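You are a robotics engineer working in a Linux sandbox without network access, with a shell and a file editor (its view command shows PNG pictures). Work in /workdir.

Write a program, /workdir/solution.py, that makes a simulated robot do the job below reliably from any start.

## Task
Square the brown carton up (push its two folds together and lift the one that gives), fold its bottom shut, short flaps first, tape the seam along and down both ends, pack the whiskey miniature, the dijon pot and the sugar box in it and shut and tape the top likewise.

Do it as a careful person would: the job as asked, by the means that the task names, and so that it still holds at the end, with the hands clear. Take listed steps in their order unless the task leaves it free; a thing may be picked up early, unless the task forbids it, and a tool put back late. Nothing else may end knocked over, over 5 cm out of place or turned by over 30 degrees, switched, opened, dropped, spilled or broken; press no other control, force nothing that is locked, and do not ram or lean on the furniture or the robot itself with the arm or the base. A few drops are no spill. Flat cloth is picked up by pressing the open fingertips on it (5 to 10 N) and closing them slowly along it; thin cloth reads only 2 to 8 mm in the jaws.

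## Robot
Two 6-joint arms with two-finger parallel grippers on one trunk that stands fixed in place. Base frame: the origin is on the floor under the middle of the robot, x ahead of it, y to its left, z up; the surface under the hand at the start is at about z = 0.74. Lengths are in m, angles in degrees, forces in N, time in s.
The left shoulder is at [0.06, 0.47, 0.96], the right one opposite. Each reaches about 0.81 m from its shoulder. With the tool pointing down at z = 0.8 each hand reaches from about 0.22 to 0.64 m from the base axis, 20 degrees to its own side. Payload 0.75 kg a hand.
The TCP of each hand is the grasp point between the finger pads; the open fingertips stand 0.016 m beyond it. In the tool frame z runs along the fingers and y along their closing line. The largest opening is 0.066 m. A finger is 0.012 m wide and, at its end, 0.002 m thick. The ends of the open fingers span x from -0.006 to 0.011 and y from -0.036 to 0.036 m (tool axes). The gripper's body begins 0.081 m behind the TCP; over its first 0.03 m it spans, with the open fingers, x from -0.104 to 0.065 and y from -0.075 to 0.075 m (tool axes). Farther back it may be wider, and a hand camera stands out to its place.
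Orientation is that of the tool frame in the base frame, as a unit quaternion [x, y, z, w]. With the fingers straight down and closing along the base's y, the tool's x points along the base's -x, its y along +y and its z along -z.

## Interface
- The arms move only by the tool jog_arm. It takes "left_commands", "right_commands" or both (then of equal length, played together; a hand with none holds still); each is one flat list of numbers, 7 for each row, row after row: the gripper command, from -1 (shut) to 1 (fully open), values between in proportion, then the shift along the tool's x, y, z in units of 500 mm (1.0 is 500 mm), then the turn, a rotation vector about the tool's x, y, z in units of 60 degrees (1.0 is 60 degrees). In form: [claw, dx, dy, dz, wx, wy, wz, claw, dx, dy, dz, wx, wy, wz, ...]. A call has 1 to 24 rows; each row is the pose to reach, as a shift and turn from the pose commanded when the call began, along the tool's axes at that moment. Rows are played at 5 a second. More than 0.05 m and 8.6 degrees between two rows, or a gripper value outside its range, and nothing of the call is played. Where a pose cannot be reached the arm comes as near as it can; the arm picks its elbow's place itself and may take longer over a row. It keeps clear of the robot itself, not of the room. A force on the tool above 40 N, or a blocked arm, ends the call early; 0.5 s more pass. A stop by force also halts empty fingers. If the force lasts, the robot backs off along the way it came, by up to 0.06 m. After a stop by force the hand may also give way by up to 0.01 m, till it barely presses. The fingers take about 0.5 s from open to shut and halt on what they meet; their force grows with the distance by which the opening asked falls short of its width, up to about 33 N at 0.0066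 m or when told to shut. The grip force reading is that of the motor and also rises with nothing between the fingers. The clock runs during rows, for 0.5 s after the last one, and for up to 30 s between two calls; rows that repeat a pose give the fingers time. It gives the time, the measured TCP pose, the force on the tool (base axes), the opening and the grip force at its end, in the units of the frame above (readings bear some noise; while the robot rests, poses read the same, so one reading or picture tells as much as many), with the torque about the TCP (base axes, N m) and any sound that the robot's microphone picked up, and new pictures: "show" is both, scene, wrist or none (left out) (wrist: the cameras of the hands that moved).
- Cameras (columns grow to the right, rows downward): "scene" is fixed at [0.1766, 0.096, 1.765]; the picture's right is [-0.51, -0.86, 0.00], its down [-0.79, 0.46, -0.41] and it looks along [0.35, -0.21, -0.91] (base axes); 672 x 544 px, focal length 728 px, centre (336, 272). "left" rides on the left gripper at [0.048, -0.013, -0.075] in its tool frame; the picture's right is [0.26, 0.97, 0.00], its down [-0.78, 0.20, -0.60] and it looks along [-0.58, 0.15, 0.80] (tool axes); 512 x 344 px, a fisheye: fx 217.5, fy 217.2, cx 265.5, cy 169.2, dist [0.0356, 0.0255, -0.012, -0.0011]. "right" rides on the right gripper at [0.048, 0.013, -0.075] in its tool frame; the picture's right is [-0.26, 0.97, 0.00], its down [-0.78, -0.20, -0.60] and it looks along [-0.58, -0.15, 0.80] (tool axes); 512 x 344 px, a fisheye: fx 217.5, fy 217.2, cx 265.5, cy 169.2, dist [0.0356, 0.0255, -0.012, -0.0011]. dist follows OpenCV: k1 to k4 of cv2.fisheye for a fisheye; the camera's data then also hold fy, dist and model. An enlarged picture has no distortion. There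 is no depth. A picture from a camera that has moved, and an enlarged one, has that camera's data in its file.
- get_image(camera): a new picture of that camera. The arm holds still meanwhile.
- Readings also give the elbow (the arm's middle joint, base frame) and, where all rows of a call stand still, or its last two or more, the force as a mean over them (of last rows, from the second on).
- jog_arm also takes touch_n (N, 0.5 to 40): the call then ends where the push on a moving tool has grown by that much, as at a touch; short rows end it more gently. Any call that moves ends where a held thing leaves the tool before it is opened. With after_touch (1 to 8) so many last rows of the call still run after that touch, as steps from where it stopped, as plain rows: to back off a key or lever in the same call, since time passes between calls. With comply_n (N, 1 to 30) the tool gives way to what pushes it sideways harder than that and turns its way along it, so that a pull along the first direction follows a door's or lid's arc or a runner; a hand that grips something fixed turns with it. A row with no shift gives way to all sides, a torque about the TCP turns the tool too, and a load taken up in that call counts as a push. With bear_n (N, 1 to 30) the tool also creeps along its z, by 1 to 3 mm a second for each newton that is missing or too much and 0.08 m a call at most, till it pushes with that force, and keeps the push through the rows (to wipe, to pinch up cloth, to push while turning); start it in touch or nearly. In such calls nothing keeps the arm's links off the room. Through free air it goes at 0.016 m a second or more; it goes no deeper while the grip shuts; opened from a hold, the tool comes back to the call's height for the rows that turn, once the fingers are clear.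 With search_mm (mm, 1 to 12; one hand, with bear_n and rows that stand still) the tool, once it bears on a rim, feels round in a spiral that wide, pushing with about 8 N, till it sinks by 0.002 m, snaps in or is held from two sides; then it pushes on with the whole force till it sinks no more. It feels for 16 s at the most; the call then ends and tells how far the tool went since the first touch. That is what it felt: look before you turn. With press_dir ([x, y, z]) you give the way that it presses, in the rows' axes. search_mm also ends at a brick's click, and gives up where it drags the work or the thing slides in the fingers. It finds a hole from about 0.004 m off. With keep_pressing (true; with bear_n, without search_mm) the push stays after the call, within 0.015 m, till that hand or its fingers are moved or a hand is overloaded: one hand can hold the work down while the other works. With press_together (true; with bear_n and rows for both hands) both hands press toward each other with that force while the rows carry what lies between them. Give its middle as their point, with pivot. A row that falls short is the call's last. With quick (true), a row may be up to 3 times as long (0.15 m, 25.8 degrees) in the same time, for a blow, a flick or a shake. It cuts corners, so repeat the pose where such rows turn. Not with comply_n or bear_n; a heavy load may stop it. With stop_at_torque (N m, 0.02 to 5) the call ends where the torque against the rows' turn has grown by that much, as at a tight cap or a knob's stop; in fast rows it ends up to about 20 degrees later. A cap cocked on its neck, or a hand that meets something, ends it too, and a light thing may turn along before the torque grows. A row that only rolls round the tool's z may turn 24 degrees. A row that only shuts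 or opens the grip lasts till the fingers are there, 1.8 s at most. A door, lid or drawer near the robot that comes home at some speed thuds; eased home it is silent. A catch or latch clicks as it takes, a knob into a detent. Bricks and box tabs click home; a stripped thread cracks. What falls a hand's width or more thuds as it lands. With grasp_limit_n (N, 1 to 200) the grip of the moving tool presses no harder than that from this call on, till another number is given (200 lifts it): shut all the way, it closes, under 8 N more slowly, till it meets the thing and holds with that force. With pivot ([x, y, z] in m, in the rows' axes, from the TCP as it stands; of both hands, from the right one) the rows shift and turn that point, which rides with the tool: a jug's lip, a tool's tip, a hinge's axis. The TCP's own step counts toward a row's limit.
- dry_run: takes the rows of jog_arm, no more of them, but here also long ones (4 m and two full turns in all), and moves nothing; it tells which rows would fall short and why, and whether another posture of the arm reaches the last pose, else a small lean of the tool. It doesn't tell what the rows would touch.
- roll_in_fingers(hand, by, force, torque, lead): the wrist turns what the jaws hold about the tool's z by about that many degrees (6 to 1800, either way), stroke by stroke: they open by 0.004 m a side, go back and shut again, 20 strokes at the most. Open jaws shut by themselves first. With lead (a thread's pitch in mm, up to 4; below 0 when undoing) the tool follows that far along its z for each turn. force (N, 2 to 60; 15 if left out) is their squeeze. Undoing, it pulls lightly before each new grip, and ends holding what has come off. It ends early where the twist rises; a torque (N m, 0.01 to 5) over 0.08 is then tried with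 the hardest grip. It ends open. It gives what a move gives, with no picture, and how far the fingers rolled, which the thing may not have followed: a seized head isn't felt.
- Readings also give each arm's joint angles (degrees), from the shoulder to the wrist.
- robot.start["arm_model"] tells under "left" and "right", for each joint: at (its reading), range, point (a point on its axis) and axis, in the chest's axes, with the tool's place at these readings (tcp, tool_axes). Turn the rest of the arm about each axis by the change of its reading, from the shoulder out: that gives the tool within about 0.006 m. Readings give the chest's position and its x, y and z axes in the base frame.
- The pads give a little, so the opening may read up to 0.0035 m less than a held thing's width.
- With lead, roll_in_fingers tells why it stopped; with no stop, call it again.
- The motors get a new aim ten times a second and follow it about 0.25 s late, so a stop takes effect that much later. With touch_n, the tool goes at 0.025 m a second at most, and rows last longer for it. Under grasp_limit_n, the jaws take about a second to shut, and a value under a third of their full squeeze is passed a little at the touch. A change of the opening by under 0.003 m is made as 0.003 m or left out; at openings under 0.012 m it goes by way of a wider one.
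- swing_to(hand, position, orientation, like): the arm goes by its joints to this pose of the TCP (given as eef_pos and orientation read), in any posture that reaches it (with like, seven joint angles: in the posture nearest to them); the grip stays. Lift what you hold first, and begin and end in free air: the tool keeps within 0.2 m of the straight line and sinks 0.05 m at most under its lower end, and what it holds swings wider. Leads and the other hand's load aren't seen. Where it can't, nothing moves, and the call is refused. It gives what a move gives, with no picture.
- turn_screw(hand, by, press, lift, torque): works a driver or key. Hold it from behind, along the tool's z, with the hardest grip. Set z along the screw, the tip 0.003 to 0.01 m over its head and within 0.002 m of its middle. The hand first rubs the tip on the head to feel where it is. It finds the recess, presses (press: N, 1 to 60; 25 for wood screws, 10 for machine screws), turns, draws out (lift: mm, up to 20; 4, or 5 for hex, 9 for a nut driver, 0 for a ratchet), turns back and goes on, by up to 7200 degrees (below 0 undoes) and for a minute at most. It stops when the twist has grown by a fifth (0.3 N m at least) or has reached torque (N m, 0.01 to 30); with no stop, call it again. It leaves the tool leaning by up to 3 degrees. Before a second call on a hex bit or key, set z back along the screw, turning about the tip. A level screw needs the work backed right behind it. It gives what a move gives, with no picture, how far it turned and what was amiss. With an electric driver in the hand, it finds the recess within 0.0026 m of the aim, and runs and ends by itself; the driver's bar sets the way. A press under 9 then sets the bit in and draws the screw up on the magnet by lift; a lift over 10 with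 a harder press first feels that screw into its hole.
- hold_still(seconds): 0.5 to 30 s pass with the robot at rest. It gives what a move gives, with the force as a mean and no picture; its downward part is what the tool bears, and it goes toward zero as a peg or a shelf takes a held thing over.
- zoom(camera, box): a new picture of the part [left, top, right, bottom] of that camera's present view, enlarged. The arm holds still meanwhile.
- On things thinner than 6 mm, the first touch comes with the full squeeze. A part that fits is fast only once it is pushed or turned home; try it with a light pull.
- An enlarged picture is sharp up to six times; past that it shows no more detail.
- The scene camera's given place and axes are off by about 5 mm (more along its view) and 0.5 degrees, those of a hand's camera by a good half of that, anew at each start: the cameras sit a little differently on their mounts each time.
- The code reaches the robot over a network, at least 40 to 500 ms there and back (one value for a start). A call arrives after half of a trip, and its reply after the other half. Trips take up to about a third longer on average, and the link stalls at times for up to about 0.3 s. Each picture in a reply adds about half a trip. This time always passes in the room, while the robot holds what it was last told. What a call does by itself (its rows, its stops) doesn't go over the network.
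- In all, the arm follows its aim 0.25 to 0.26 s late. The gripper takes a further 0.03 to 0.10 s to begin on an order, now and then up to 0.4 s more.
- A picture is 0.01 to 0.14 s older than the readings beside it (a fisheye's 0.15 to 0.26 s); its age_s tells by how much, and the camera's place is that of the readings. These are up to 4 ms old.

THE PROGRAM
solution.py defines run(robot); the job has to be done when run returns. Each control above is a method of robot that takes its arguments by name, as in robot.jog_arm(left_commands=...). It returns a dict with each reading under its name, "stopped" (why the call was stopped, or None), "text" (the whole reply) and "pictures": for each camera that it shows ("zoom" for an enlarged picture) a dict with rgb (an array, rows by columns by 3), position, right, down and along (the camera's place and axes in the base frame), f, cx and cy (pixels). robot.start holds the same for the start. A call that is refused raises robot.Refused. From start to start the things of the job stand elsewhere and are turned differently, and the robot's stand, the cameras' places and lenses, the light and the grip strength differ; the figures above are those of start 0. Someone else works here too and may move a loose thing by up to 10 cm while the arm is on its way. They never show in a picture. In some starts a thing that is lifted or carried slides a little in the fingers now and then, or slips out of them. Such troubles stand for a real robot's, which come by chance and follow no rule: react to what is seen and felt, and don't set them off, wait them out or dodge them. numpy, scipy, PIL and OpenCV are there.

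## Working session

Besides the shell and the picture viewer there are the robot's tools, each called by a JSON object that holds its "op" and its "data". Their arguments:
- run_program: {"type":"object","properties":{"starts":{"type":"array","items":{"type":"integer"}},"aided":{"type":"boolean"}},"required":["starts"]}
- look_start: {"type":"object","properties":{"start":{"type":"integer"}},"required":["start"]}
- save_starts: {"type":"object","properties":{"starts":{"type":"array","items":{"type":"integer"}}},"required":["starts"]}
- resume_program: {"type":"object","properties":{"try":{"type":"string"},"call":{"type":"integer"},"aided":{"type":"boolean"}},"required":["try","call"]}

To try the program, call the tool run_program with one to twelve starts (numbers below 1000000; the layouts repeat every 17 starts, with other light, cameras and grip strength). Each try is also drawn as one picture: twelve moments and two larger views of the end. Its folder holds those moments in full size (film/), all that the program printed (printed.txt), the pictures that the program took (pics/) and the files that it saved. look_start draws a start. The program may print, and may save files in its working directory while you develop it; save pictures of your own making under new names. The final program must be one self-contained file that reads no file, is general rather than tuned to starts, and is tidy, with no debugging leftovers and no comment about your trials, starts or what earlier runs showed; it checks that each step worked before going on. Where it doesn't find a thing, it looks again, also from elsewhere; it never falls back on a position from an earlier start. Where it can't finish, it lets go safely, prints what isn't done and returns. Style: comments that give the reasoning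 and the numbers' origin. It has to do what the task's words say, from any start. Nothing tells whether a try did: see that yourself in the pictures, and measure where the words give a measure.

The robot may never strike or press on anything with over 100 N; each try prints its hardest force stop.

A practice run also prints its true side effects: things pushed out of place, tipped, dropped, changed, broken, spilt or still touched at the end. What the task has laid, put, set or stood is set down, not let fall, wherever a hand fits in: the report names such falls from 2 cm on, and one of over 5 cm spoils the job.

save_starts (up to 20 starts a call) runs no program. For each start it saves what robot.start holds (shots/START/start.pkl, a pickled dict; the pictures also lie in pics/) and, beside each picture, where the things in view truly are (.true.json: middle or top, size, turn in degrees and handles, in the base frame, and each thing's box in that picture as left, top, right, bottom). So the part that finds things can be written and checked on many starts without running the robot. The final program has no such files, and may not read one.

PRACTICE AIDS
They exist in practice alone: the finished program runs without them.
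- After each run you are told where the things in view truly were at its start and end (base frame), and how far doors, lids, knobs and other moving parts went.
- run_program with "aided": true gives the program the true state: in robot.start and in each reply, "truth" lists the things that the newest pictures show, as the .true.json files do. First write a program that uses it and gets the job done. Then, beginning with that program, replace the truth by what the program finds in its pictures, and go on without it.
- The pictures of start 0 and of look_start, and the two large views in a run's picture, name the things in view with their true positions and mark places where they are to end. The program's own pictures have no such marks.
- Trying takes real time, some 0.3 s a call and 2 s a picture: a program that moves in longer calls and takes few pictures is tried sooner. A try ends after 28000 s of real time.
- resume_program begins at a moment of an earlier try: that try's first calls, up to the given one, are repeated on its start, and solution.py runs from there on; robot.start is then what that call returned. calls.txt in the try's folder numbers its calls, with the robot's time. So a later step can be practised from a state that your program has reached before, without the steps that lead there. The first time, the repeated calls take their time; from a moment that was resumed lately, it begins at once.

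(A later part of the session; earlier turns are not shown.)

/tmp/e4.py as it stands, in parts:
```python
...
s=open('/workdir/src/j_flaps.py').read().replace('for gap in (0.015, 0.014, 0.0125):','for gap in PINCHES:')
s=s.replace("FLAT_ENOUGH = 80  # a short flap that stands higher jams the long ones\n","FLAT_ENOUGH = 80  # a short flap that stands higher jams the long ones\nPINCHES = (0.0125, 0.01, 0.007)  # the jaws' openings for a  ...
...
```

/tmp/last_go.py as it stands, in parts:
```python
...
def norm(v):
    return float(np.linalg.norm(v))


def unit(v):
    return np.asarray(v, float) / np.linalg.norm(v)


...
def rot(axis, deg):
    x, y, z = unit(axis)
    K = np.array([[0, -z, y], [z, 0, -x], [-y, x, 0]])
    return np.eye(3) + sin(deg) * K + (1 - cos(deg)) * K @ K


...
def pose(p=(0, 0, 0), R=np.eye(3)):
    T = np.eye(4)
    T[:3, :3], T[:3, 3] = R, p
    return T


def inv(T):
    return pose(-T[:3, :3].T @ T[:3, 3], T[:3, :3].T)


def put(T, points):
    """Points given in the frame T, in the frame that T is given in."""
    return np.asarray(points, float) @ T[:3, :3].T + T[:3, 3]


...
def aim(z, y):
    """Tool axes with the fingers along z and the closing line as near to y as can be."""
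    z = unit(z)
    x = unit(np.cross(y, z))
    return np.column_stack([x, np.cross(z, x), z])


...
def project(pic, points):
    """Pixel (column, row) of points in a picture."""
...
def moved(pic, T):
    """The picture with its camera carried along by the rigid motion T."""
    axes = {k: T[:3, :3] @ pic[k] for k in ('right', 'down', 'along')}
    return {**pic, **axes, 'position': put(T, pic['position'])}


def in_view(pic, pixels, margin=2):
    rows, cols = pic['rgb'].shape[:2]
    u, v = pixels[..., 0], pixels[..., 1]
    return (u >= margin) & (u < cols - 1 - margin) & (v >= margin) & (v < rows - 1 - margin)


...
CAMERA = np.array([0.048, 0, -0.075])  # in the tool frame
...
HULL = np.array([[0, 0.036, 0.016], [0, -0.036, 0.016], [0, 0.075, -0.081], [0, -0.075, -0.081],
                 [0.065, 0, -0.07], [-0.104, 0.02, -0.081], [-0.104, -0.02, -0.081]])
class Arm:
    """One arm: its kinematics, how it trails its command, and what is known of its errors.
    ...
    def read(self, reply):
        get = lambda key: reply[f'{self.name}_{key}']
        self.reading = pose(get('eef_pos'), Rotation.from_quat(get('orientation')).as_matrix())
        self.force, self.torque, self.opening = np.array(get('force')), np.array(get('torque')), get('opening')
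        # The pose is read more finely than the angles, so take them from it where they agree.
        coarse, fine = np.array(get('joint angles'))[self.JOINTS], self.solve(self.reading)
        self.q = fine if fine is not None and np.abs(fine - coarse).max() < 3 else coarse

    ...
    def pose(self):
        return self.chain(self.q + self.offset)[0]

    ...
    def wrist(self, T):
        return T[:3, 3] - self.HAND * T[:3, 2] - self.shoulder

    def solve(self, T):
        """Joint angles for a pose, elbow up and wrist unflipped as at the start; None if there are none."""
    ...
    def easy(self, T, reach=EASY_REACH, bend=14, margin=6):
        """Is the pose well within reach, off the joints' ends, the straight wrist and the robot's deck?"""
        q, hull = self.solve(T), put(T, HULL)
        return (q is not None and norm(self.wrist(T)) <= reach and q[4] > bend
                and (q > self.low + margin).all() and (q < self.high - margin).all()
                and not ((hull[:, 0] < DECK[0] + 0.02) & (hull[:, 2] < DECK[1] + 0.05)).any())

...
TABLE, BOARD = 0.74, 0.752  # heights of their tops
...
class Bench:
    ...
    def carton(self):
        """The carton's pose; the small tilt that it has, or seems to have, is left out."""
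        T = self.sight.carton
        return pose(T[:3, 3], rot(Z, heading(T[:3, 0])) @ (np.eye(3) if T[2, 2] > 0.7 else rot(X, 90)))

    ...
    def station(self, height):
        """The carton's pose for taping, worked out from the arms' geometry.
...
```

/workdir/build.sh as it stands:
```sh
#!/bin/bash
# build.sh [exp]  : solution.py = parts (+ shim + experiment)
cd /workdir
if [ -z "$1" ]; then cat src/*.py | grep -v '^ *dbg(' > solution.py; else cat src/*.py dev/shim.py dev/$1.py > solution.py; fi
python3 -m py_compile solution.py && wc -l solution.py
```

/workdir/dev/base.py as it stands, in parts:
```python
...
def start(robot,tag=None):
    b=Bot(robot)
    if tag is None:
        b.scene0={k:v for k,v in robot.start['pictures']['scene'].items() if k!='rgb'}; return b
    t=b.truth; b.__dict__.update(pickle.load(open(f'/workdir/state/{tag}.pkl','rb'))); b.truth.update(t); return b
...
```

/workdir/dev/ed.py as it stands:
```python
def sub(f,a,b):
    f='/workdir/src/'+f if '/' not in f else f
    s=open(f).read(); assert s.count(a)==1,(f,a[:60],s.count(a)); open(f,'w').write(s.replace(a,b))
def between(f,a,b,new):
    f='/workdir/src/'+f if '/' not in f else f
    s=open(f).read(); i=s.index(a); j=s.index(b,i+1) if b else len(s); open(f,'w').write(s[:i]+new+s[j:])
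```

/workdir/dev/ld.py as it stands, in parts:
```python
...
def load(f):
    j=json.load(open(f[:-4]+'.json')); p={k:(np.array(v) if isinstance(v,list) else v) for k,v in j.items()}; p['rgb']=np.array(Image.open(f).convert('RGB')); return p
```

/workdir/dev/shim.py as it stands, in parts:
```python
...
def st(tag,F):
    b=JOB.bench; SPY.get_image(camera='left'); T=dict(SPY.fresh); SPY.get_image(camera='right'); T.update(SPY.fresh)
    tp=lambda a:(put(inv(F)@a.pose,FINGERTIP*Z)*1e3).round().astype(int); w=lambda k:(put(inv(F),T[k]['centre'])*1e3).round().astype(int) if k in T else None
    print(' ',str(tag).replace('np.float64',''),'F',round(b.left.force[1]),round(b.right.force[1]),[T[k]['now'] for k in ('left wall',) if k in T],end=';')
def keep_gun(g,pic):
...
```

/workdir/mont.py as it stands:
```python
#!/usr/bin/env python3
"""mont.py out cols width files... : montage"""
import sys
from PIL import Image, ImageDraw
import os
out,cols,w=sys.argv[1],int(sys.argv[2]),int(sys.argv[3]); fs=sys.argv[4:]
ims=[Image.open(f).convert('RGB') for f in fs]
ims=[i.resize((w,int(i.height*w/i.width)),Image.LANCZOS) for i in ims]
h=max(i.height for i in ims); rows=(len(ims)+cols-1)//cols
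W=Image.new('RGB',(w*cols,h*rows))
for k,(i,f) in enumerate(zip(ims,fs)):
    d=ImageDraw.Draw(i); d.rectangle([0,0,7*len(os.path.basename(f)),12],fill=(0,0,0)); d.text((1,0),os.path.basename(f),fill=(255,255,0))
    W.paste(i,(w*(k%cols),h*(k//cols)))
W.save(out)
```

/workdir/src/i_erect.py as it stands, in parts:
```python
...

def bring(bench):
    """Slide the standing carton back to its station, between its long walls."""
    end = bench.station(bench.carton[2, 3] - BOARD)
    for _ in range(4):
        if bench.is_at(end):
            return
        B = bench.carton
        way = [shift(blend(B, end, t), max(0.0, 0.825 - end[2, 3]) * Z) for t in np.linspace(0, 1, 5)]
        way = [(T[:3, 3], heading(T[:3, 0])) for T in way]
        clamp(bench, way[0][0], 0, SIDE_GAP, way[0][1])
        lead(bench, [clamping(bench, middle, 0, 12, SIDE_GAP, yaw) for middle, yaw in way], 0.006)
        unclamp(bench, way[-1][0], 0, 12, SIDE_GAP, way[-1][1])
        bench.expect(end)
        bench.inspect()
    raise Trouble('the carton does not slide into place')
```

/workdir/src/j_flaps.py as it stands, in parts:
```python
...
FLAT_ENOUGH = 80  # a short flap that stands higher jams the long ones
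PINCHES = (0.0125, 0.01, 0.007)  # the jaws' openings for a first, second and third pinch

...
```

```bash
cd /workdir && sed -i 's/^PINCHES = (0.0125, 0.01, 0.007)/PINCHES = (0.0115, 0.009, 0.007)/' src/j_flaps.py && sed -n '/^D11/,$p' runs/111_start9/log.txt | sed -E 's/np.float64//g; s/ (back|front|left|right)[BW]=-?[0-9]+//g' | cut -c1-200; cat runs/111_start9/printed.txt | head; cat src/h_goods.py
```

```text
D11#713 t=1168 {'rip': 12, 'snap': 1}
  gun 1.35 1 # 745
  measure # 746 true [-3  2  0] [ 0 -1  0] est [0 0 0] [0 0 0] roller err [ 0 -5  3] o 0.0218
  gun 0.86 -11 # 773
  measure # 774 true [-36   2  -2] [ 0 -7 -8] est [0 0 0] [ 0 -3  0] roller err [-34 -15  36] o 0.0234
  settle -0.019 # 776 true [-36   1  -2] [ -1  -8 -11] est [0 0 0] [ 0 -3  0] roller err [-46 -17  37] o 0.0244
  inspect l0.76 r0.92 s0.57 skew -2 [88, 88, 45, 42] # 793 true [ 0.403 -0.056  0.804] yaw -1.6 err [3. 1. 1.] -2.5 backT=45 frontT=46 leftT=90 rightT=88
  gun 1.37 3 # 824
  measure # 825 true [-2  3 -2] [ 0 -2  0] est [0 0 0] [0 1 0] roller err [ 1 -8  3] o 0.0218
  gun 1.0 -9 # 833
  measure # 834 true [-12   3  -3] [ 0 -4 -1] est [0 0 0] [ 0 -2  0] roller err [-1 -4 12] o 0.0218
  settle 0.010 # 836 true [-12   3  -3] [ 0 -3  0] est [-10   0   0] [ 0 -2  0] roller err [ 3 -1  1] o 0.0218
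  inspect l0.71 r0.67 s0.61 skew -2 [88, 88, 87, 87] # 871 true [ 0.406 -0.055  0.804] yaw -2.5 err [4. 1. 2.] 0.1 backT=90 frontT=90 leftT=90 rightT=90
  t 0.9 # 875
  t 0.96 # 875
  t 1.09 # 875
  t 1.15 # 875
  t 1.1 # 875
  t 1.11 # 875
  t 1.05 # 875
  t 0.96 # 875
  t 0.35 # 875
  t 0.25 # 875
D12#876 t=1470 {'rip': 28, 'snap': 7}
D13#884 t=1481 {'rip': 28, 'snap': 7}
D0#76 D1#170 D2#253 D3#277 D4#296 D5#317 D6#336 D7#425 D8#451 D9#489 D10#626 D11#713 D12#876 D13#884 

# ---------------------------------------------------------------------------
# The goods: the left hand sets them aside, and later packs them
# ---------------------------------------------------------------------------

class Goods:
    # In front of the left shoulder, beyond the hands that turn the carton, and far enough apart for the fingers.
    ASIDE = [(0.31, 0.46), (0.43, 0.46), (0.55, 0.46)]
    LOW = 0.87  # a hand above this height passes over the goods
    HIGH = 0.96  # and above this one, what it carries passes over the carton
    # In the carton: x, y, and how the hand is turned and tilted there. The goods are 11 mm or more from each
    # other and the walls, and out of the far flap's swing. The tilt shortens the reach to the farthest place.
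    SLOTS = {'sugar box': (-0.002, 0.031, -90, 0), 'whiskey miniature': (-0.002, -0.035, -90, -20),
             'dijon pot': (-0.062, 0.0, 0, 0)}

    def __init__(self, bench):
        self.bench, self.rig, self.sight, self.arm = bench, bench.rig, bench.sight, bench.left
        self.at = {}     # where each was last seen or put
        self.aside = {}  # where each waits to be packed

    def spot(self, name, pic, near):
        """The good's pose in a picture, or None; patches of its colour are tried from the nearest on."""
        good, edges = GOODS[name], Edges(pic)
        patches = [pixel for pixel, _ in blobs(pic, good.colour, BOARD + 0.04, 0.00012)]
        patches.sort(key=lambda pixel: norm(on_plane(pic, pixel, BOARD + 0.04) - near))
        for pixel in patches[:3]:
            if norm(on_plane(pic, pixel, BOARD + 0.04) - near) < 0.4:
                T, quality = fit_good(pic, edges, good, pixel, self.bench.board)
                if quality > 0.5:
                    return T
        return None

    def find(self, name, height=LOW):
        """Look from right above where the good should be; failing that, all over the left of the bench."""
        places = [self.at[name][:3, 3]] if name in self.at else []
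        places += [np.array([x, y, BOARD + 0.04]) for y in (0.1, 0.35, -0.1) for x in (0.33, 0.52)]
        for place in places:
            for _ in range(3):
                away = level(place - self.arm.shoulder)
                view = self.arm.viewing(place, (height - 0.64) * Z - 0.05 * away, heading(away))
                self.rig.travel({self.arm: view}, {self.arm: OPEN}, height)
                T = self.spot(name, self.sight.picture('left'), place)
                if T is None:
                    break
                self.at[name] = T
                if norm((T[:3, 3] - place)[:2]) < 0.04:
                    return T
                place = T[:3, 3]
        raise Trouble(f'the {name} is not to be found')

    def clear(self, T, name, floor):
        """Can the open hand be at T: within reach, off the ground, the wall, the carton and the other goods?"""
        fingers = [[x, s * y, z] for s in (1, -1) for x, y, z in ((0, 0.046, -0.01), (0, 0.056, -0.035), (0, 0.066, -0.06))]
        points = put(T, np.vstack([HULL, fingers, [[0, 0, -0.1], [0, 0, -0.15], [0, 0, -0.2]]]))
        beside = [(np.hypot(*(points - P[:3, 3])[:, :2].T) < 0.042) & (points[:, 2] < P[2, 3] + 0.06)
                  for other, P in self.at.items() if other != name]
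        if not self.bench.flat:
            # The flaps that hang outward take up 0.07 m all round.
            beside.append((np.abs(put(inv(self.bench.carton), points)) < [LONG + 0.07, SHORT + 0.07, 0.12]).all(1))
        return (points[:, 2].min() > floor + 0.003 and points[:, 1].max() < 0.6 and not np.any(beside)
                and self.arm.easy(T, 0.6, 7, 2) and self.arm.solve(self.hover(T)) is not None)

    @staticmethod
    def hover(T):
        """Where the hand waits with its fingertips just over the good."""
        return shift(T, 0.055 * Z - 0.015 * T[:3, 2])

    def grasps(self, name):
        """The ways to take a good, as (pose, width, cost). The hand tilts about its closing line only."""
        good, T = GOODS[name], self.at[name]
        R, middle = T[:3, :3], T[:3, 3]
        square, standing = good.size[0] != good.size[1], R[2, 2] > 0.8
        if square:
            # Across its narrow way the jaws have room to close on it askew, and turn it straight.
            lines = [(rot(Z, askew) @ R[:, k] * s, good.size[k], abs(askew)) for k in (0, 1) for s in (1, -1)
                     for askew in (0, 10, -10, 20, -20)[:1 + 4 * k] if abs(R[2, k]) < 0.5]
        elif standing:
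            lines = [(R @ rot(Z, a) @ X, good.size[0], 0) for a in range(0, 360, 20)]
        else:
            lines = [(s * level(np.cross(R[:, 2], Z)), good.size[0], 0) for s in (1, -1)]
        up = R[:, 2] if standing else Z
        point = middle + good.grip * up if standing else middle + 0.004 * Z
        floor = middle[2] - np.abs(R[2]) @ good.size / 2
        tilts = [s * tilt for tilt in (0, 10, 20, 30, 40, 50, 55, 60, 70) for s in (1, -1)][1:]
        found = [(pose(point, aim(-up, line) @ rot(Y, tilt)), width, 1200 * width + 3 * askew)
                 for line, width, askew in lines for tilt in tilts]
        # A nearly straight arm is a last resort, and so is taking it with the very ends of the fingers.
        found += [(G @ pose(-0.009 * Z), width, cost + 100) for G, width, cost in found if G[2, 2] > -0.7]
        return [(G, width, cost + 4000 * max(0, norm(self.arm.wrist(G)) - 0.565) + 60 * (not self.arm.easy(G, 0.6, 7)))
                for G, width, cost in found if self.clear(G, name, max(floor, TABLE))]

    def confirm(self, name):
        """A look from where the hand is: the good's pose if it is where it was taken to be, or None."""
        pic = self.sight.picture('left')
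        T, quality = fit_solid(pic, Edges(pic), GOODS[name].parts, self.at[name],
                               [0.004, 0.004, 0.002, 0.5, 0.5, 0.5], tries=2)
        dbg('confirm',name[:5],round(quality,2))
        return T if quality > 0.4 else None

    def carry(self, name, G, width, Q, height, descent=0.025):
        """Take a good at G and set it down at Q, feeling its way for the last of the descent.

        False if it has moved or slipped and has to be found again.
        """
        arm, rig, T = self.arm, self.rig, self.at[name]
        rig.travel({arm: self.hover(G)}, {arm: OPEN}, height)
        # A last look from close by, since someone may have moved it.
        now = self.confirm(name)
        if now is None:
            return False
        G = shift(G, (now - T)[:3, 3] * [1, 1, 0])
        rig.reach({arm: self.hover(G)})
        if rig.feel(arm, G, 12, 0.008) > 0.008:
            rig.go({arm: self.hover(G)})
            return False
        rig.grip({arm: SHUT})
        held = lambda: width - 0.008 < arm.opening < width + 0.005
        if not held():
            rig.grip({arm: OPEN})
            rig.go({arm: self.hover(G)})
            return False
        arm.holding = name
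        try:
            # It may have slid down in the fingers, but not by 30 mm: then it is on something, and goes back.
            for place, way in ((Q, descent), (G, 0.025)):
                rig.travel({arm: shift(place, way * Z)}, height=height)
                if not held():
                    raise Slipped(name)
                if rig.feel(arm, shift(place, -0.015 * Z), 5, 0.022) < 0.045:
                    break
        except Slipped:
            self.at[name] = pose([*arm.pose[:2, 3], BOARD + 0.04])
            return False
        finally:
            if not held():
                arm.holding = None
        arm.holding = None
        rig.grip({arm: min(OPEN, arm.opening + 0.012)})
        self.at[name] = arm.pose @ inv(G) @ now
        rig.go({arm: [shift(arm.goal, descent * Z), arm.above(arm.goal, height)]}, step=0.015)
        return place is Q

    def set_aside(self):
        """Stand the goods in a row on the left, the nearest first: the carton needs the room."""
        if not self.aside:
            self.bench.rest()
            pic = self.sight.picture('scene')
            for name in GOODS:
                T = self.spot(name, pic, put(self.bench.board, [0, 0.35, 0.04]))
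                self.at[name] = self.find(name) if T is None else T
            order = sorted(GOODS, key=lambda name: norm(self.at[name][:3, 3] - self.arm.shoulder))
            self.aside = dict(zip(order, self.ASIDE))
        for name, place in self.aside.items():
            self.stand(name, place)

    def stand(self, name, place, height=LOW):
        """Bring a good to a place on the table, upright."""
        good = GOODS[name]
        for _ in range(6):
            T = self.find(name, height)
            standing = T[2, 2] > 0.8
            if standing and norm(T[:2, 3] - place) < 0.03:
                return
            targets = [(0, pose([*place, TABLE + good.size[2] / 2], rot(Z, a))) for a in range(0, 360, 20)]
            if not standing:
                # If it cannot be stood up from where it lies, it is first laid down the right way round.
                lying = TABLE + np.abs(T[2, :3]) @ good.size / 2
                targets += [(200 + abs(a) / 2, pose([*place, lying], rot(Z, a + 90 - heading(T[:3, 2])) @ T[:3, :3]))
                            for a in range(-60, 61, 20)]
            plans = []
            for G, width, effort in self.grasps(name):
                for cost, target in targets:
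                    Q = target @ inv(T) @ G
                    tilts = np.degrees(np.arccos(np.clip([-G[2, 2], -Q[2, 2]], -1, 1)))
                    plans.append((cost + tilts.max() + tilts.sum() / 4 + effort + 0.1 * apart(G, Q)[1]
                                  + 0.1 * apart(G, self.arm.pose)[1], G, width, Q))
            plan = next((plan for plan in sorted(plans, key=lambda p: p[0]) if self.clear(plan[3], name, TABLE)), None)
            if plan is None:
                raise Trouble(f'the hand cannot get at the {name}')
            self.carry(name, *plan[1:], height)
        raise Trouble(f'the {name} could not be stood aside')

    def is_packed(self, T):
        x, y, z = put(inv(self.bench.carton), T[:3, 3])
        return abs(x) < LONG - 0.01 and abs(y) < SHORT - 0.01 and z < 0.01

    def pack(self):
        """Stand the goods in the carton, which is first brought near to the left hand."""
        bench = self.bench
        for name, (x, y, turn, tilt) in self.SLOTS.items():
            good = GOODS[name]
            for _ in range(5):
                bring(bench, pose(bench.place(0.02, BOARD + ON_BOTTOM)))
                bench.rest(bench.right)
                T = self.find(name, self.HIGH)
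                if self.is_packed(T):
                    break
                # The hand takes it as it will hold it in the carton, a little high, for the rail to clear the flaps.
                slot = bench.carton @ pose([x, y, good.size[2] / 2 - HINGE_SHORT], rot(Z, turn) @ DOWN @ rot(Y, tilt))
                Q = shift(slot, (good.grip + 0.006) * Z)
                ways = [(cost + apart(G, Q)[1] / 4, G, width) for G, width, cost in self.grasps(name)
                        if width == min(good.size) and norm(G[2, :3] - Q[2, :3]) < 0.08]
                if T[2, 2] < 0.8 or not ways:
                    self.stand(name, self.aside[name], self.HIGH)
                    continue
                _, G, width = min(ways, key=lambda way: way[0])
                done = self.carry(name, shift(G, 0.006 * Z), width, Q, self.HIGH, descent=0.11) and self.confirm(name) is not None
                bench.inspect(self.arm)
                if done and self.is_packed(self.at[name]):
                    break
            else:
                raise Trouble(f'the {name} could not be packed')
```

```bash
cd /workdir && python3 - <<'E'
import sys; sys.path.insert(0,'dev')
from ed import *
sub('src/i_erect.py','''def bring(bench):
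    """Slide the standing carton back to its station, between its long walls."""
    end = bench.station(bench.carton[2, 3] - BOARD)
''','''def bring(bench, end=None):
    """Slide the standing carton, between its long walls, to the pose end or else to its station."""
    end = bench.station(bench.carton[2, 3] - BOARD) if end is None else end
''')
E
ls runs/111_start9/film; python3 -c "
from PIL import Image
im=Image.open('runs/111_start9/film.png'); print(im.size)"; sed -n '740,800p' runs/111_start9/calls.txt | tr '\n' ';' | sed 's/ s jog_arm//g'
```

```text
00_0s.png
01_96s.png
02_188s.png
03_407s.png
04_510s.png
05_666s.png
06_873s.png
07_1078s.png
08_1168s.png
09_1304s.png
10_1379s.png
11_1481s.png
(1280, 1000)
740 1213.6;741 1218.8;742 1219.5;743 1220.3;744 1223.5;745 1223.5 s get_image;746 1223.6 s get_image;747 1226.5;748 1227.2;749 1229.4;750 1230.4;751 1231.3;752 1232.3;753 1237.1;754 1240.3;755 1242.4;756 1243.4;757 1244.5;758 1245.5;759 1250.2;760 1253.4;761 1254.2;762 1256.3;763 1257.3;764 1258.3;765 1259.3;766 1260.2;767 1261.2;768 1266.4;769 1269.0;770 1269.7;771 1270.5;772 1271.3;773 1271.3 s get_image;774 1271.4 s get_image;775 1274.0;776 1274.1 s get_image;777 1276.5;778 1277.7;779 1280.5;780 1284.7;781 1288.8;782 1293.1;783 1294.7;784 1295.9;785 1297.2;786 1300.7;787 1301.5;788 1302.5;789 1303.4;790 1304.2;791 1304.3 s get_image;792 1304.4 s get_image;793 1304.5 s get_image;794 1309.0 s get_image;795 1310.5;796 1314.2;797 1315.0;798 1315.8;799 1315.8 s get_image;800 1317.4;
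```

View /workdir/runs/111_start9/film.png

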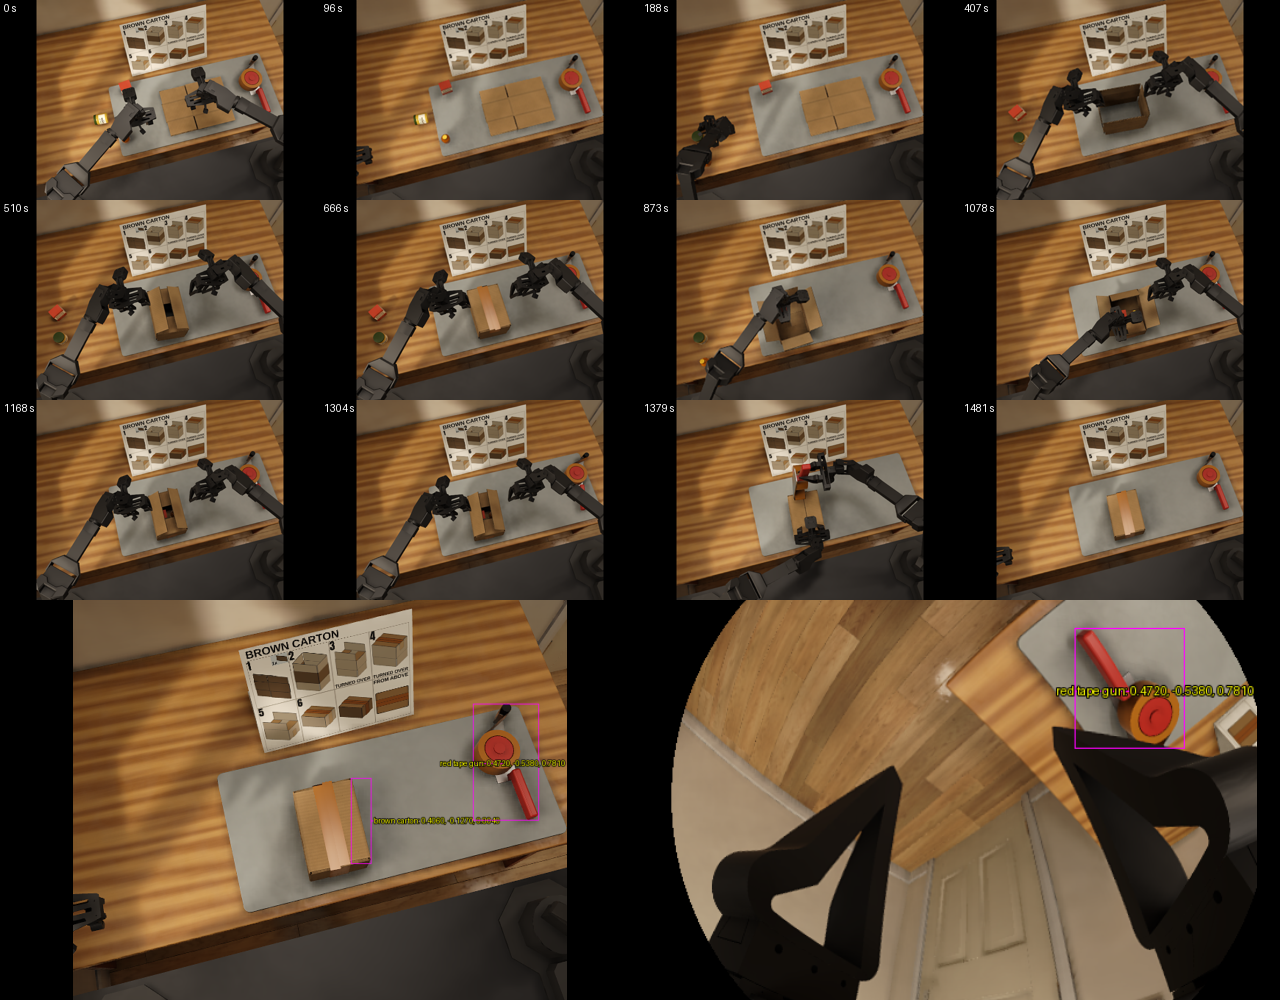

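```bash
cd /workdir && cat dev/ld.py; cat src/f_sight.py | sed -n 1,169p; python3 - <<'E'
import pickle,glob,json
f=sorted(glob.glob('/workdir/shots/*/start.pkl'))[0]; s=pickle.load(open(f,'rb'))
print(s['arm_model']['right']['range'])
for g in sorted(glob.glob('/workdir/shots/*/pics/*scene*.true.json')+glob.glob('/workdir/shots/*/*scene*.true.json'))[:3]:
    for t in json.load(open(g)):
        if 'leaflet' in t['name'] or 'board' in t['name']: print(g,t)
E
```

```text
import sys,glob,os,json
exec(open('/workdir/solution.py').read())
from PIL import Image
def job(k=-1,pat='*'):
    f=sorted(glob.glob('/workdir/state/job/'+pat),key=os.path.getmtime)[k]; print(f)
    return Unpick(open(f,'rb')).load()
def load(f):
    j=json.load(open(f[:-4]+'.json')); p={k:(np.array(v) if isinstance(v,list) else v) for k,v in j.items()}; p['rgb']=np.array(Image.open(f).convert('RGB')); return p


class Sight:
    """Where the carton is, and how far off the cameras and the arms' readings are.

    The readings of the joints are off by constant angles and each camera sits a
    little askew. Every picture of the carton tells something about all of
    these, so they are estimated together in one Kalman filter.
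    """

    SLOTS = {'scene': 6, 'left': 12, 'right': 24}  # after the carton's six; a hand has mount, then joints
    # The outline of the open fingertips, as the left camera sees it on the plane of their ends (tool x, y).
    FINGERS = [[(0.001, -0.0545), (0.007, -0.0383), (0.007, -0.0336), (-0.0025, -0.0335), (-0.02, -0.0397)],
               [(0.003, 0.0545), (0.0073, 0.0368), (0.007, 0.033), (-0.0025, 0.0333), (-0.02, 0.045)]]

    def __init__(self, rig):
        self.rig = rig
        self.arms = {arm.name: arm for arm in rig.arms}
        self.mount = {camera: np.eye(4) for camera in self.SLOTS}
        self.eye = np.array(rig.robot.start['pictures']['scene']['position'])
        self.carton = np.eye(4)
        # The spreads follow the robot's description, with room for its worse cases.
        hand = [0.003] * 3 + [0.35] * 3 + [1.2, 0.7, 0.8, 3.5, 2.5, 2.5]
        self.cov = np.diag(np.square([0] * 6 + [0.007] * 3 + [0.6] * 3 + hand + hand))

    def expect(self, T, shift_by, turn_by):
        """The carton has been moved to about T, give or take these along and about the base's axes."""
        self.carton = T
        self.cov[:6], self.cov[:, :6] = 0, 0
        self.cov[:6, :6] = np.diag(np.square([*shift_by, *turn_by]))

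    def picture(self, camera, box=None):
        """A new picture, with the camera put where it truly is."""
        if box is None:
            pic = self.rig.call('get_image', camera=camera)['pictures'][camera]
        else:
            pic = self.rig.call('zoom', camera=camera, box=[float(v) for v in box])['pictures']['zoom']
        pic = {**pic, **{key: np.array(pic[key]) for key in ('position', 'right', 'down', 'along')}}
        arm = self.arms.get(camera)
        return self.corrected({'camera': camera, 'raw': pic, **({'q': arm.q, 'reading': arm.reading} if arm else {})})

    def corrected(self, pic):
        T, arm = self.mount[pic['camera']], self.arms.get(pic['camera'])
        if arm:
            pic = {**pic, 'chain': arm.chain(pic['q'] + arm.offset)}
            T = pic['chain'][0] @ T @ inv(pic['reading'])
        return {**pic, **moved(pic['raw'], T)}

    def effects(self, pic):
        """How each unknown shifts and turns the carton as this picture shows it."""
        tool, *joints = pic.get('chain', (np.eye(4), [], []))
        axes = tool[:3, :3].T
        hinges = [(axis, pic['position']) for axis in axes] + list(zip(*joints))
        columns = [[*axis, 0, 0, 0] for axis in axes]
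        columns += [[*np.radians(np.cross(axis, self.carton[:3, 3] - point)), *axis] for axis, point in hinges]
        H = np.eye(6, len(self.cov))
        first = self.SLOTS[pic['camera']]
        H[:, first:first + len(columns)] = -np.transpose(columns)
        return H

    def learn_mount(self, pic):
        """The open fingertips are in every picture of a hand's camera and show how it sits."""
        arm, first = self.arms[pic['camera']], self.SLOTS[pic['camera']]
        lines = [(np.array([*a, FINGERTIP]), np.array([*b, FINGERTIP]))
                 for outline in np.multiply(self.FINGERS, [1, arm.out[1]]) for a, b in zip(outline, outline[1:])]
        along = [(a + t * (b - a), unit(b - a)) for a, b in lines for t in np.linspace(0.15, 0.85, 8)]
        points, tangents = np.transpose(along, (1, 0, 2))
        pic = self.corrected(pic)
        in_tool = moved(pic, inv(pic['chain'][0]))

        def model(x, _):
            return moved(in_tool, twist(x, CAMERA)), points, tangents, np.ones(len(points), bool)

        edges, spread = Edges(pic), np.array([0.003] * 3 + [0.05] * 3)
        x, quality = fit(edges, model, np.zeros(6), spread, 10)
        if quality > 0.7:
            # A turn of the camera looks like a shift at the fingertips; the filter sorts them out.
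            H = np.zeros((3, len(self.cov)))
            H[:, first:first + 6] = np.hstack([np.eye(3), np.radians(np.cross(np.eye(3), FINGERTIP * Z - CAMERA)).T])
            noise = doubt(edges, model, x, spread)[:3, :3] + 0.0005**2 * np.eye(3)
            self.absorb(lambda: (x[:3], H), noise, rounds=1)

    def learn(self, pic, plates, shape=(), spread=(), least=0.45):
        """Fit the carton in a picture and take in the result.

        plates(shape) gives its panels; the shape is fitted along, within its
        spread. False if the picture does not show the carton as expected.
        """
        pic = self.corrected(pic)
        if pic['camera'] in self.arms:
            # The offsets change a little with the posture, so older pictures count for less.
            joints = self.SLOTS[pic['camera']] + 6 + np.arange(6)
            self.cov[joints, joints] += 0.06**2
        H = self.effects(pic)
        floor = np.diag(np.square([0.001] * 3 + [0.3] * 3))  # what is left after a full calibration
        expected = H @ self.cov @ H.T + floor
        root = np.linalg.cholesky(expected)

        def shown(x):
            return twist(root @ x[:6], self.carton[:3, 3]) @ self.carton

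        def model(x, hide):
            return (pic, *carton_wire(shown(x), plates(x[6:]), pic['position'] if hide else None))

        edges = Edges(pic, colours(pic)['brown'])
        spread = np.array([1.2] * 6 + list(spread))
        scale = pic['f'] / norm(self.carton[:3, 3] - pic['position'])
        blur = np.clip(1.2 * scale * np.sqrt(np.trace(expected[:3, :3])), 6, 30)
        x, self.quality = fit(edges, model, [0] * 6 + list(shape), spread, blur, tries=4 if blur > 20 else 2)
        cov = doubt(edges, model, x, spread)
        seen, noise = root @ x[:6], root @ cov[:6, :6] @ root.T + floor
        # 35 is far out for the chi-square of six numbers.
        if self.quality < least or seen @ np.linalg.solve(expected + noise, seen) > 35:
            return False
        from_camera = inv(camera_pose(pic)) @ shown(x)

        def measure():
            now = self.corrected(pic)
            T = camera_pose(now) @ from_camera
            misfit = [*(T[:3, 3] - self.carton[:3, 3]), *rotvec(T[:3, :3] @ self.carton[:3, :3].T)]
            return np.array(misfit), self.effects(now)

        self.absorb(measure, noise)
        return True

    def agreement(self, views, T, plates):
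        """How much of such a carton's outline lies on edges, less how much does not; views are (picture, edges)."""
        total = 0.0
        for pic, edges in views:
            pixels, tangents, _ = wire(edges, lambda *_: (pic, *carton_wire(T, plates, pic['position'])), None)
            total += (edges.support(pixels, tangents, 2.5) - 0.45).sum()
        return total

    def search(self, pic, plates, near):
        """Look for the carton within 0.12 m of the pose near, at any slant; gives the match and the pose."""
        edges, best = Edges(pic, colours(pic)['brown']), (-1.0, near)
        steps = np.mgrid[-0.12:0.121:0.004, -0.12:0.121:0.004, :1].reshape(3, -1).T
        for turn in range(-44, 45, 4):
            T = about(near, near[:3, 3], Z, turn)
            points, tangents, seen = carton_wire(T, plates, pic['position'])
            points, tangents = points[seen][::2], tangents[seen][::2]
            score = edges.support(project(pic, points + steps[:, None]),
                                  project(pic, points + 0.001 * tangents) - project(pic, points), 2.5).mean(1)
            best = max(best, (score.max(), shift(T, steps[score.argmax()])), key=lambda b: b[0])
        return best

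    def absorb(self, measure, noise, rounds=3):
        """A Kalman update; it is repeated since a wrist can be off by more than a linear step."""
        total = np.zeros(len(self.cov))
        for _ in range(rounds):
            misfit, H = measure()
            gain = self.cov @ H.T @ np.linalg.inv(H @ self.cov @ H.T + noise)
            step = gain @ (misfit + H @ total) - total
            self.amend(step)
            total += step
        self.cov -= gain @ H @ self.cov
        self.cov = (self.cov + self.cov.T) / 2

    def amend(self, d):
        self.carton = twist(d[:6], self.carton[:3, 3]) @ self.carton
        for camera, i in self.SLOTS.items():
            arm = self.arms.get(camera)
            middle = CAMERA if arm else self.eye
            self.mount[camera] = twist(d[i:i + 6], middle) @ self.mount[camera]
            if arm:
                # The arm stays where it is; only its goal is now known better.
                arm.offset = arm.offset + d[i + 6:i + 12]
                arm.goal_q = arm.goal_q + d[i + 6:i + 12]
                arm.goal = arm.chain(arm.goal_q)[0]
[[-175.0, 175.0], [-104.0, 70.0], [0.0, 0.0], [2.0, 178.0], [-175.0, 175.0], [-105.0, 126.0], [-175.0, 175.0]]Traceback (most recent call last):
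  File "<stdin>", line 6, in <module>
TypeError: string indices must be integers, not 'str'
```

```bash
cd /workdir && python3 - <<'E'
import glob,json
for g in sorted(glob.glob('/workdir/shots/*/**/*scene*.true.json',recursive=True))[:4]:
    d=json.load(open(g)); L=d if isinstance(d,list) else [v for v in d.values() if isinstance(v,list)][0]
    for t in L:
        if 'leaflet' in t['name'] or 'board' in t['name']: print(g,{k:v for k,v in t.items() if k!='box'})
E
python3 mont.py v/a.png 2 512 runs/111_start9/pics/$(ls runs/111_start9/pics | grep 'left.png' | tail -2 | head -1) runs/111_start9/pics/$(ls runs/111_start9/pics | grep 'right.png' | tail -1)
```

```text
/workdir/shots/0/pics/000_scene.true.json {'name': 'grey packing board', 'centre': [0.502, -0.222, 0.746], 'size': [0.84, 0.37, 0.012], 'yaw': -89.0, 'tilt': 0, 'foot_top_z': [0.74, 0.752]}
/workdir/shots/1/pics/000_scene.true.json {'name': 'grey packing board', 'centre': [0.447, -0.165, 0.746], 'size': [0.84, 0.37, 0.012], 'yaw': -90.0, 'tilt': 0, 'foot_top_z': [0.74, 0.752]}
/workdir/shots/1/pics/000_scene.true.json {'name': 'carton leaflet', 'centre': [0.762, -0.163, 0.873], 'size': [0.42, 0.193, 0.265], 'yaw': -86.0, 'tilt': 0, 'foot_top_z': [0.74, 1.005]}
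/workdir/shots/10/pics/000_scene.true.json {'name': 'grey packing board', 'centre': [0.452, -0.224, 0.746], 'size': [0.84, 0.37, 0.012], 'yaw': -91.0, 'tilt': 0, 'foot_top_z': [0.74, 0.752]}
/workdir/shots/11/pics/000_scene.true.json {'name': 'grey packing board', 'centre': [0.35, -0.21, 0.746], 'size': [0.84, 0.37, 0.012], 'yaw': -90.0, 'tilt': 0, 'foot_top_z': [0.74, 0.752]}
/workdir/shots/11/pics/000_scene.true.json {'name': 'carton leaflet', 'centre': [0.677, -0.17, 0.873], 'size': [0.42, 0.193, 0.265], 'yaw': -88.0, 'tilt': 0, 'foot_top_z': [0.74, 1.005]}
```

View /workdir/v/a.png

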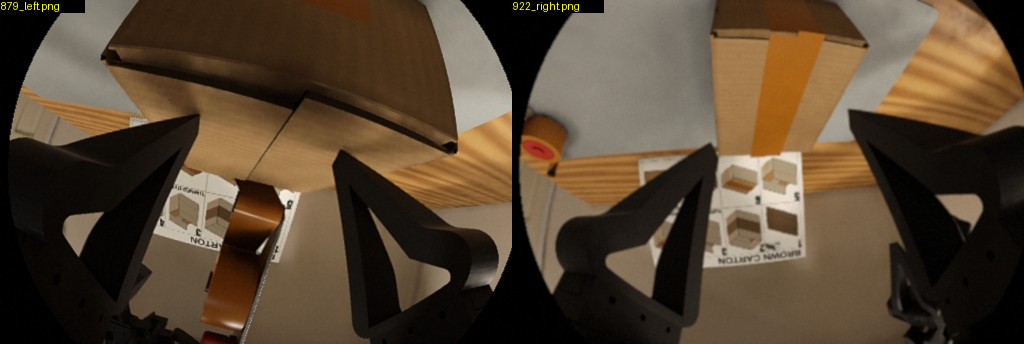

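```bash
cd /workdir && ./build.sh go >/dev/null && cat > dev/farview.py <<'E'
exec(open('/workdir/dev/ld.py').read())
import itertools
s=pickle.load(open('/workdir/shots/0/start.pkl','rb'))
arm=Arm('right',s); pic0=s['pictures']['right']
pic0={**pic0,**{k:np.array(pic0[k]) for k in ('position','right','down','along')}}
cam=moved(pic0,inv(arm.reading))
dark=pic0['rgb'].max(2)<45
def score(T,top,bx,verbose=False):
    if not arm.easy(T,0.585,10): return None
    hull=put(T,np.vstack([HULL,[[0.08,0,-0.09],[0,0,-0.2]]]))
    leaf=((bx+0.19+(hull[:,2]-0.74)*0.7)-hull[:,0]).min()*0.82
    loc=put(inv(top),hull); d=np.maximum(np.abs(loc[:,0])-0.105,np.maximum(np.abs(loc[:,1])-0.075,loc[:,2])).min()
    if leaf<0.02 or d<0.03 or hull[:,2].min()<0.79: return None
    p=moved(cam,T); pts=put(top,[[0.1035,y,w] for y in (-0.045,0,0.045) for w in (-0.01,-0.05)])
    px=project(p,pts)
    if not in_view(p,px,8).all(): return None
    # fingers occupy the lower corners
    if ((px[:,1]>95)&((px[:,0]<215)|(px[:,0]>300))).any() and not (px[:,1]<95).all():
        if not ((px[:,0]>205)&(px[:,0]<335)).all(): return None
    v=p['position']-pts.mean(0)
    return np.degrees(np.arcsin(unit(v)@top[:3,0])),leaf,d,norm(v)
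def view(top,off,spin,pitch):
    target=put(top,[0.1035,0,-0.03]); eye=target+off
    R=aim(target-eye,rot(Z,spin)@Y)@rot(Y,pitch); return pose(eye-R@CAMERA,R)
cases=[(pose([x,y,z],rot(Z,t)),x-0.02) for x,y,t in ((0.367,-0.045,5),(0.41,-0.063,-1.5),(0.427,-0.07,-4)) for z in (0.858,0.926)]
cases[4]=(cases[4][0],0.502); cases[5]=(cases[5][0],0.502)
res=[]
for ox,oy,oz,spin,pitch in itertools.product((0.05,0.07,0.09,0.11),(-0.04,-0.08,-0.12,-0.16),(0.08,0.11,0.14,0.18),range(30,200,20),(-15,0,15,30)):
    r=[]
    for top,bx in cases:
        sc=score(view(top,np.array([ox,oy,oz]),spin,pitch),top,bx)
        if sc is None: break
        r.append(sc)
    else:
        r=np.array(r); res.append((r[:,0].min(),ox,oy,oz,spin,pitch,r[:,1].min(),r[:,2].min(),r[:,3].max()))
res.sort(reverse=True)
for r in res[:25]: print(np.round(r,3))
print(len(res))
E
python3 dev/farview.py
```

```text
[ 23.791   0.11   -0.16    0.11  190.     30.      0.054   0.039   0.222]
[ 22.475   0.11   -0.16    0.14  190.     30.      0.074   0.046   0.238]
[ 21.832   0.09   -0.12    0.14  190.     30.      0.093   0.034   0.204]
[ 19.334   0.09   -0.12    0.18  190.     30.      0.108   0.05    0.233]
[ 18.156   0.09   -0.16    0.11  170.     30.      0.073   0.031   0.213]
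[ 17.325   0.07   -0.08    0.18  190.     30.      0.115   0.045   0.208]
[ 17.071   0.09   -0.16    0.14  170.     30.      0.092   0.039   0.23 ]
[ 16.686   0.09   -0.16    0.18  190.     30.      0.108   0.054   0.256]
[ 14.886   0.07   -0.12    0.18  190.     30.      0.115   0.048   0.226]
[ 14.799   0.07   -0.12    0.18  190.     15.      0.13    0.057   0.226]
[ 13.612   0.07   -0.12    0.18  170.     30.      0.124   0.052   0.226]
[ 12.465   0.07   -0.16    0.14  170.     30.      0.11    0.035   0.223]
[ 12.392   0.07   -0.16    0.14  170.     15.      0.104   0.041   0.223]
[ 12.21    0.05   -0.08    0.18  190.     30.      0.121   0.043   0.202]
[ 12.112   0.05   -0.08    0.18  190.     15.      0.146   0.05    0.202]
[ 11.642   0.07   -0.16    0.14  150.     30.      0.099   0.033   0.223]
[ 11.364   0.07   -0.16    0.18  170.     30.      0.127   0.056   0.25 ]
[ 11.295   0.07   -0.16    0.18  170.     15.      0.129   0.07    0.25 ]
[ 10.822   0.05   -0.08    0.18  170.     30.      0.131   0.046   0.202]
[  8.828   0.05   -0.12    0.18  170.     30.      0.135   0.049   0.221]
[  8.811   0.05   -0.12    0.14  150.     15.      0.124   0.038   0.19 ]
[  8.746   0.05   -0.12    0.18  170.     15.      0.148   0.06    0.221]
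[  7.651   0.05   -0.16    0.14  170.     30.      0.121   0.033   0.218]
[  7.573   0.05   -0.16    0.14  170.     15.      0.122   0.035   0.218]
[  7.025   0.05   -0.16    0.18  170.     30.      0.137   0.053   0.245]
33
```

```bash
cd /workdir && python3 - <<'E'
s=open('/workdir/dev/farview.py').read()
a=s.index("    # fingers occupy"); b=s.index("    v=p['position']")
s=s[:a]+"    if mask[px[:,1].astype(int),px[:,0].astype(int)].any(): return None\n"+s[b:]
s=s.replace("dark=pic0['rgb'].max(2)<45","""mask=np.zeros((344,512),np.uint8)
cv2.fillPoly(mask,[np.array([(0,200),(60,200),(205,140),(190,344),(0,344)]),np.array([(335,108),(512,120),(512,344),(415,344)])],1)
yy,xx=np.mgrid[:344,:512]; mask|=(np.hypot(xx-262,yy-170)>245); mask=cv2.dilate(mask,np.ones((15,15)))""")
s=s.replace("(0.05,0.07,0.09,0.11),(-0.04,-0.08,-0.12,-0.16),(0.08,0.11,0.14,0.18),range(30,200,20),(-15,0,15,30)","(0.09,0.11,0.13,0.15),(-0.08,-0.12,-0.16,-0.2),(0.05,0.08,0.11,0.14),range(170,280,15),(-30,-15,0,15,30)")
s=s.replace("print(len(res))","""print(len(res))
r=res[0]
for top,bx in cases:
    T=view(top,np.array(r[1:4]),r[4],r[5]); print(T[:3,3].round(3),T[:3,2].round(2),T[:3,0].round(2),arm.solve(T).round(),norm(arm.wrist(T)))
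print([r for r in res if r[5]==15][:5])""")
open('/workdir/dev/farview.py','w').write(s)
E
python3 dev/farview.py | sed 's/np.float64//g'
```

```text
[ 33.239   0.09   -0.08    0.11  230.     30.      0.054   0.037   0.162]
[ 32.704   0.11   -0.12    0.11  230.     30.      0.031   0.052   0.196]
[ 30.935   0.09   -0.12    0.08  230.     30.      0.02    0.032   0.169]
[ 29.187   0.11   -0.16    0.05  215.     30.      0.021   0.043   0.2  ]
[ 28.764   0.09   -0.12    0.08  215.     30.      0.058   0.033   0.169]
[ 28.051   0.09   -0.12    0.11  230.     30.      0.04    0.047   0.185]
[ 27.986   0.11   -0.16    0.08  215.     30.      0.04    0.044   0.209]
[ 26.463   0.09   -0.12    0.11  215.     30.      0.072   0.047   0.185]
[ 26.412   0.11   -0.16    0.11  215.     30.      0.054   0.061   0.222]
[ 26.176   0.13   -0.2     0.11  215.     30.      0.035   0.07    0.262]
[ 26.099   0.09   -0.12    0.14  245.     30.      0.038   0.062   0.204]
[ 25.854   0.11   -0.16    0.14  230.     30.      0.037   0.078   0.238]
[ 25.304   0.09   -0.12    0.14  230.     30.      0.058   0.063   0.204]
[ 24.862   0.13   -0.2     0.14  215.     30.      0.052   0.083   0.276]
[ 24.661   0.11   -0.16    0.14  215.     30.      0.07    0.067   0.238]
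[ 24.068   0.09   -0.12    0.14  215.     30.      0.08    0.053   0.204]
[ 23.881   0.11   -0.2     0.08  215.     30.      0.021   0.049   0.241]
[ 23.86    0.09   -0.16    0.08  215.     30.      0.041   0.042   0.199]
[ 23.768   0.09   -0.16    0.08  215.     15.      0.041   0.031   0.199]
[ 23.549   0.09   -0.16    0.11  230.     30.      0.029   0.054   0.213]
[ 23.488   0.09   -0.16    0.11  230.     15.      0.029   0.042   0.213]
[ 22.671   0.11   -0.2     0.11  215.     30.      0.04    0.068   0.252]
[ 22.599   0.11   -0.2     0.11  215.     15.      0.041   0.063   0.252]
[ 22.4     0.11   -0.2     0.14  230.     30.      0.029   0.083   0.267]
[ 22.269   0.09   -0.16    0.14  245.     30.      0.033   0.069   0.23 ]
76
[ 0.508 -0.075  0.878] [-0.16  0.81 -0.57] [0.83 0.42 0.36] [ 26.  48.  68.  62.  64. 140.] 0.5341777936409853
[ 0.508 -0.075  0.946] [-0.16  0.81 -0.57] [0.83 0.42 0.36] [ 26.  42.  64.  58.  69. 148.] 0.5424616430710554
[ 0.552 -0.105  0.878] [-0.16  0.81 -0.57] [0.83 0.42 0.36] [ 21.  54.  55.  59.  71. 143.] 0.5620214539759312
[ 0.552 -0.105  0.946] [-0.16  0.81 -0.57] [0.83 0.42 0.36] [ 21.  49.  51.  57.  76. 151.] 0.5699007226819578
[ 0.569 -0.117  0.878] [-0.16  0.81 -0.57] [0.83 0.42 0.36] [ 20.  57.  49.  58.  74. 145.] 0.5737296985704552
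[ 0.569 -0.117  0.946] [-0.16  0.81 -0.57] [0.83 0.42 0.36] [ 20.  53.  44.  56.  79. 153.] 0.5814503297840181
[((23.7684313582284), 0.09, -0.16, 0.08, 215, 15, (0.04058561812503636), (0.03064147415865652), (0.19939224872213523)), ((23.4876634899583), 0.09, -0.16, 0.11, 230, 15, (0.028591700613492747), (0.04177425490343267), (0.2131213107890782)), ((22.59898190720706), 0.11, -0.2, 0.11, 215, 15, (0.04095592222953745), (0.0629299329418953), (0.25242037328715095)), ((22.167951276235122), 0.09, -0.16, 0.11, 215, 15, (0.060448755329402123), (0.0388459221540256), (0.2131213107890782)), ((21.62666821765642), 0.09, -0.16, 0.14, 230, 15, (0.049933956434827405), (0.05162429885604301), (0.2299475578191956))]
```

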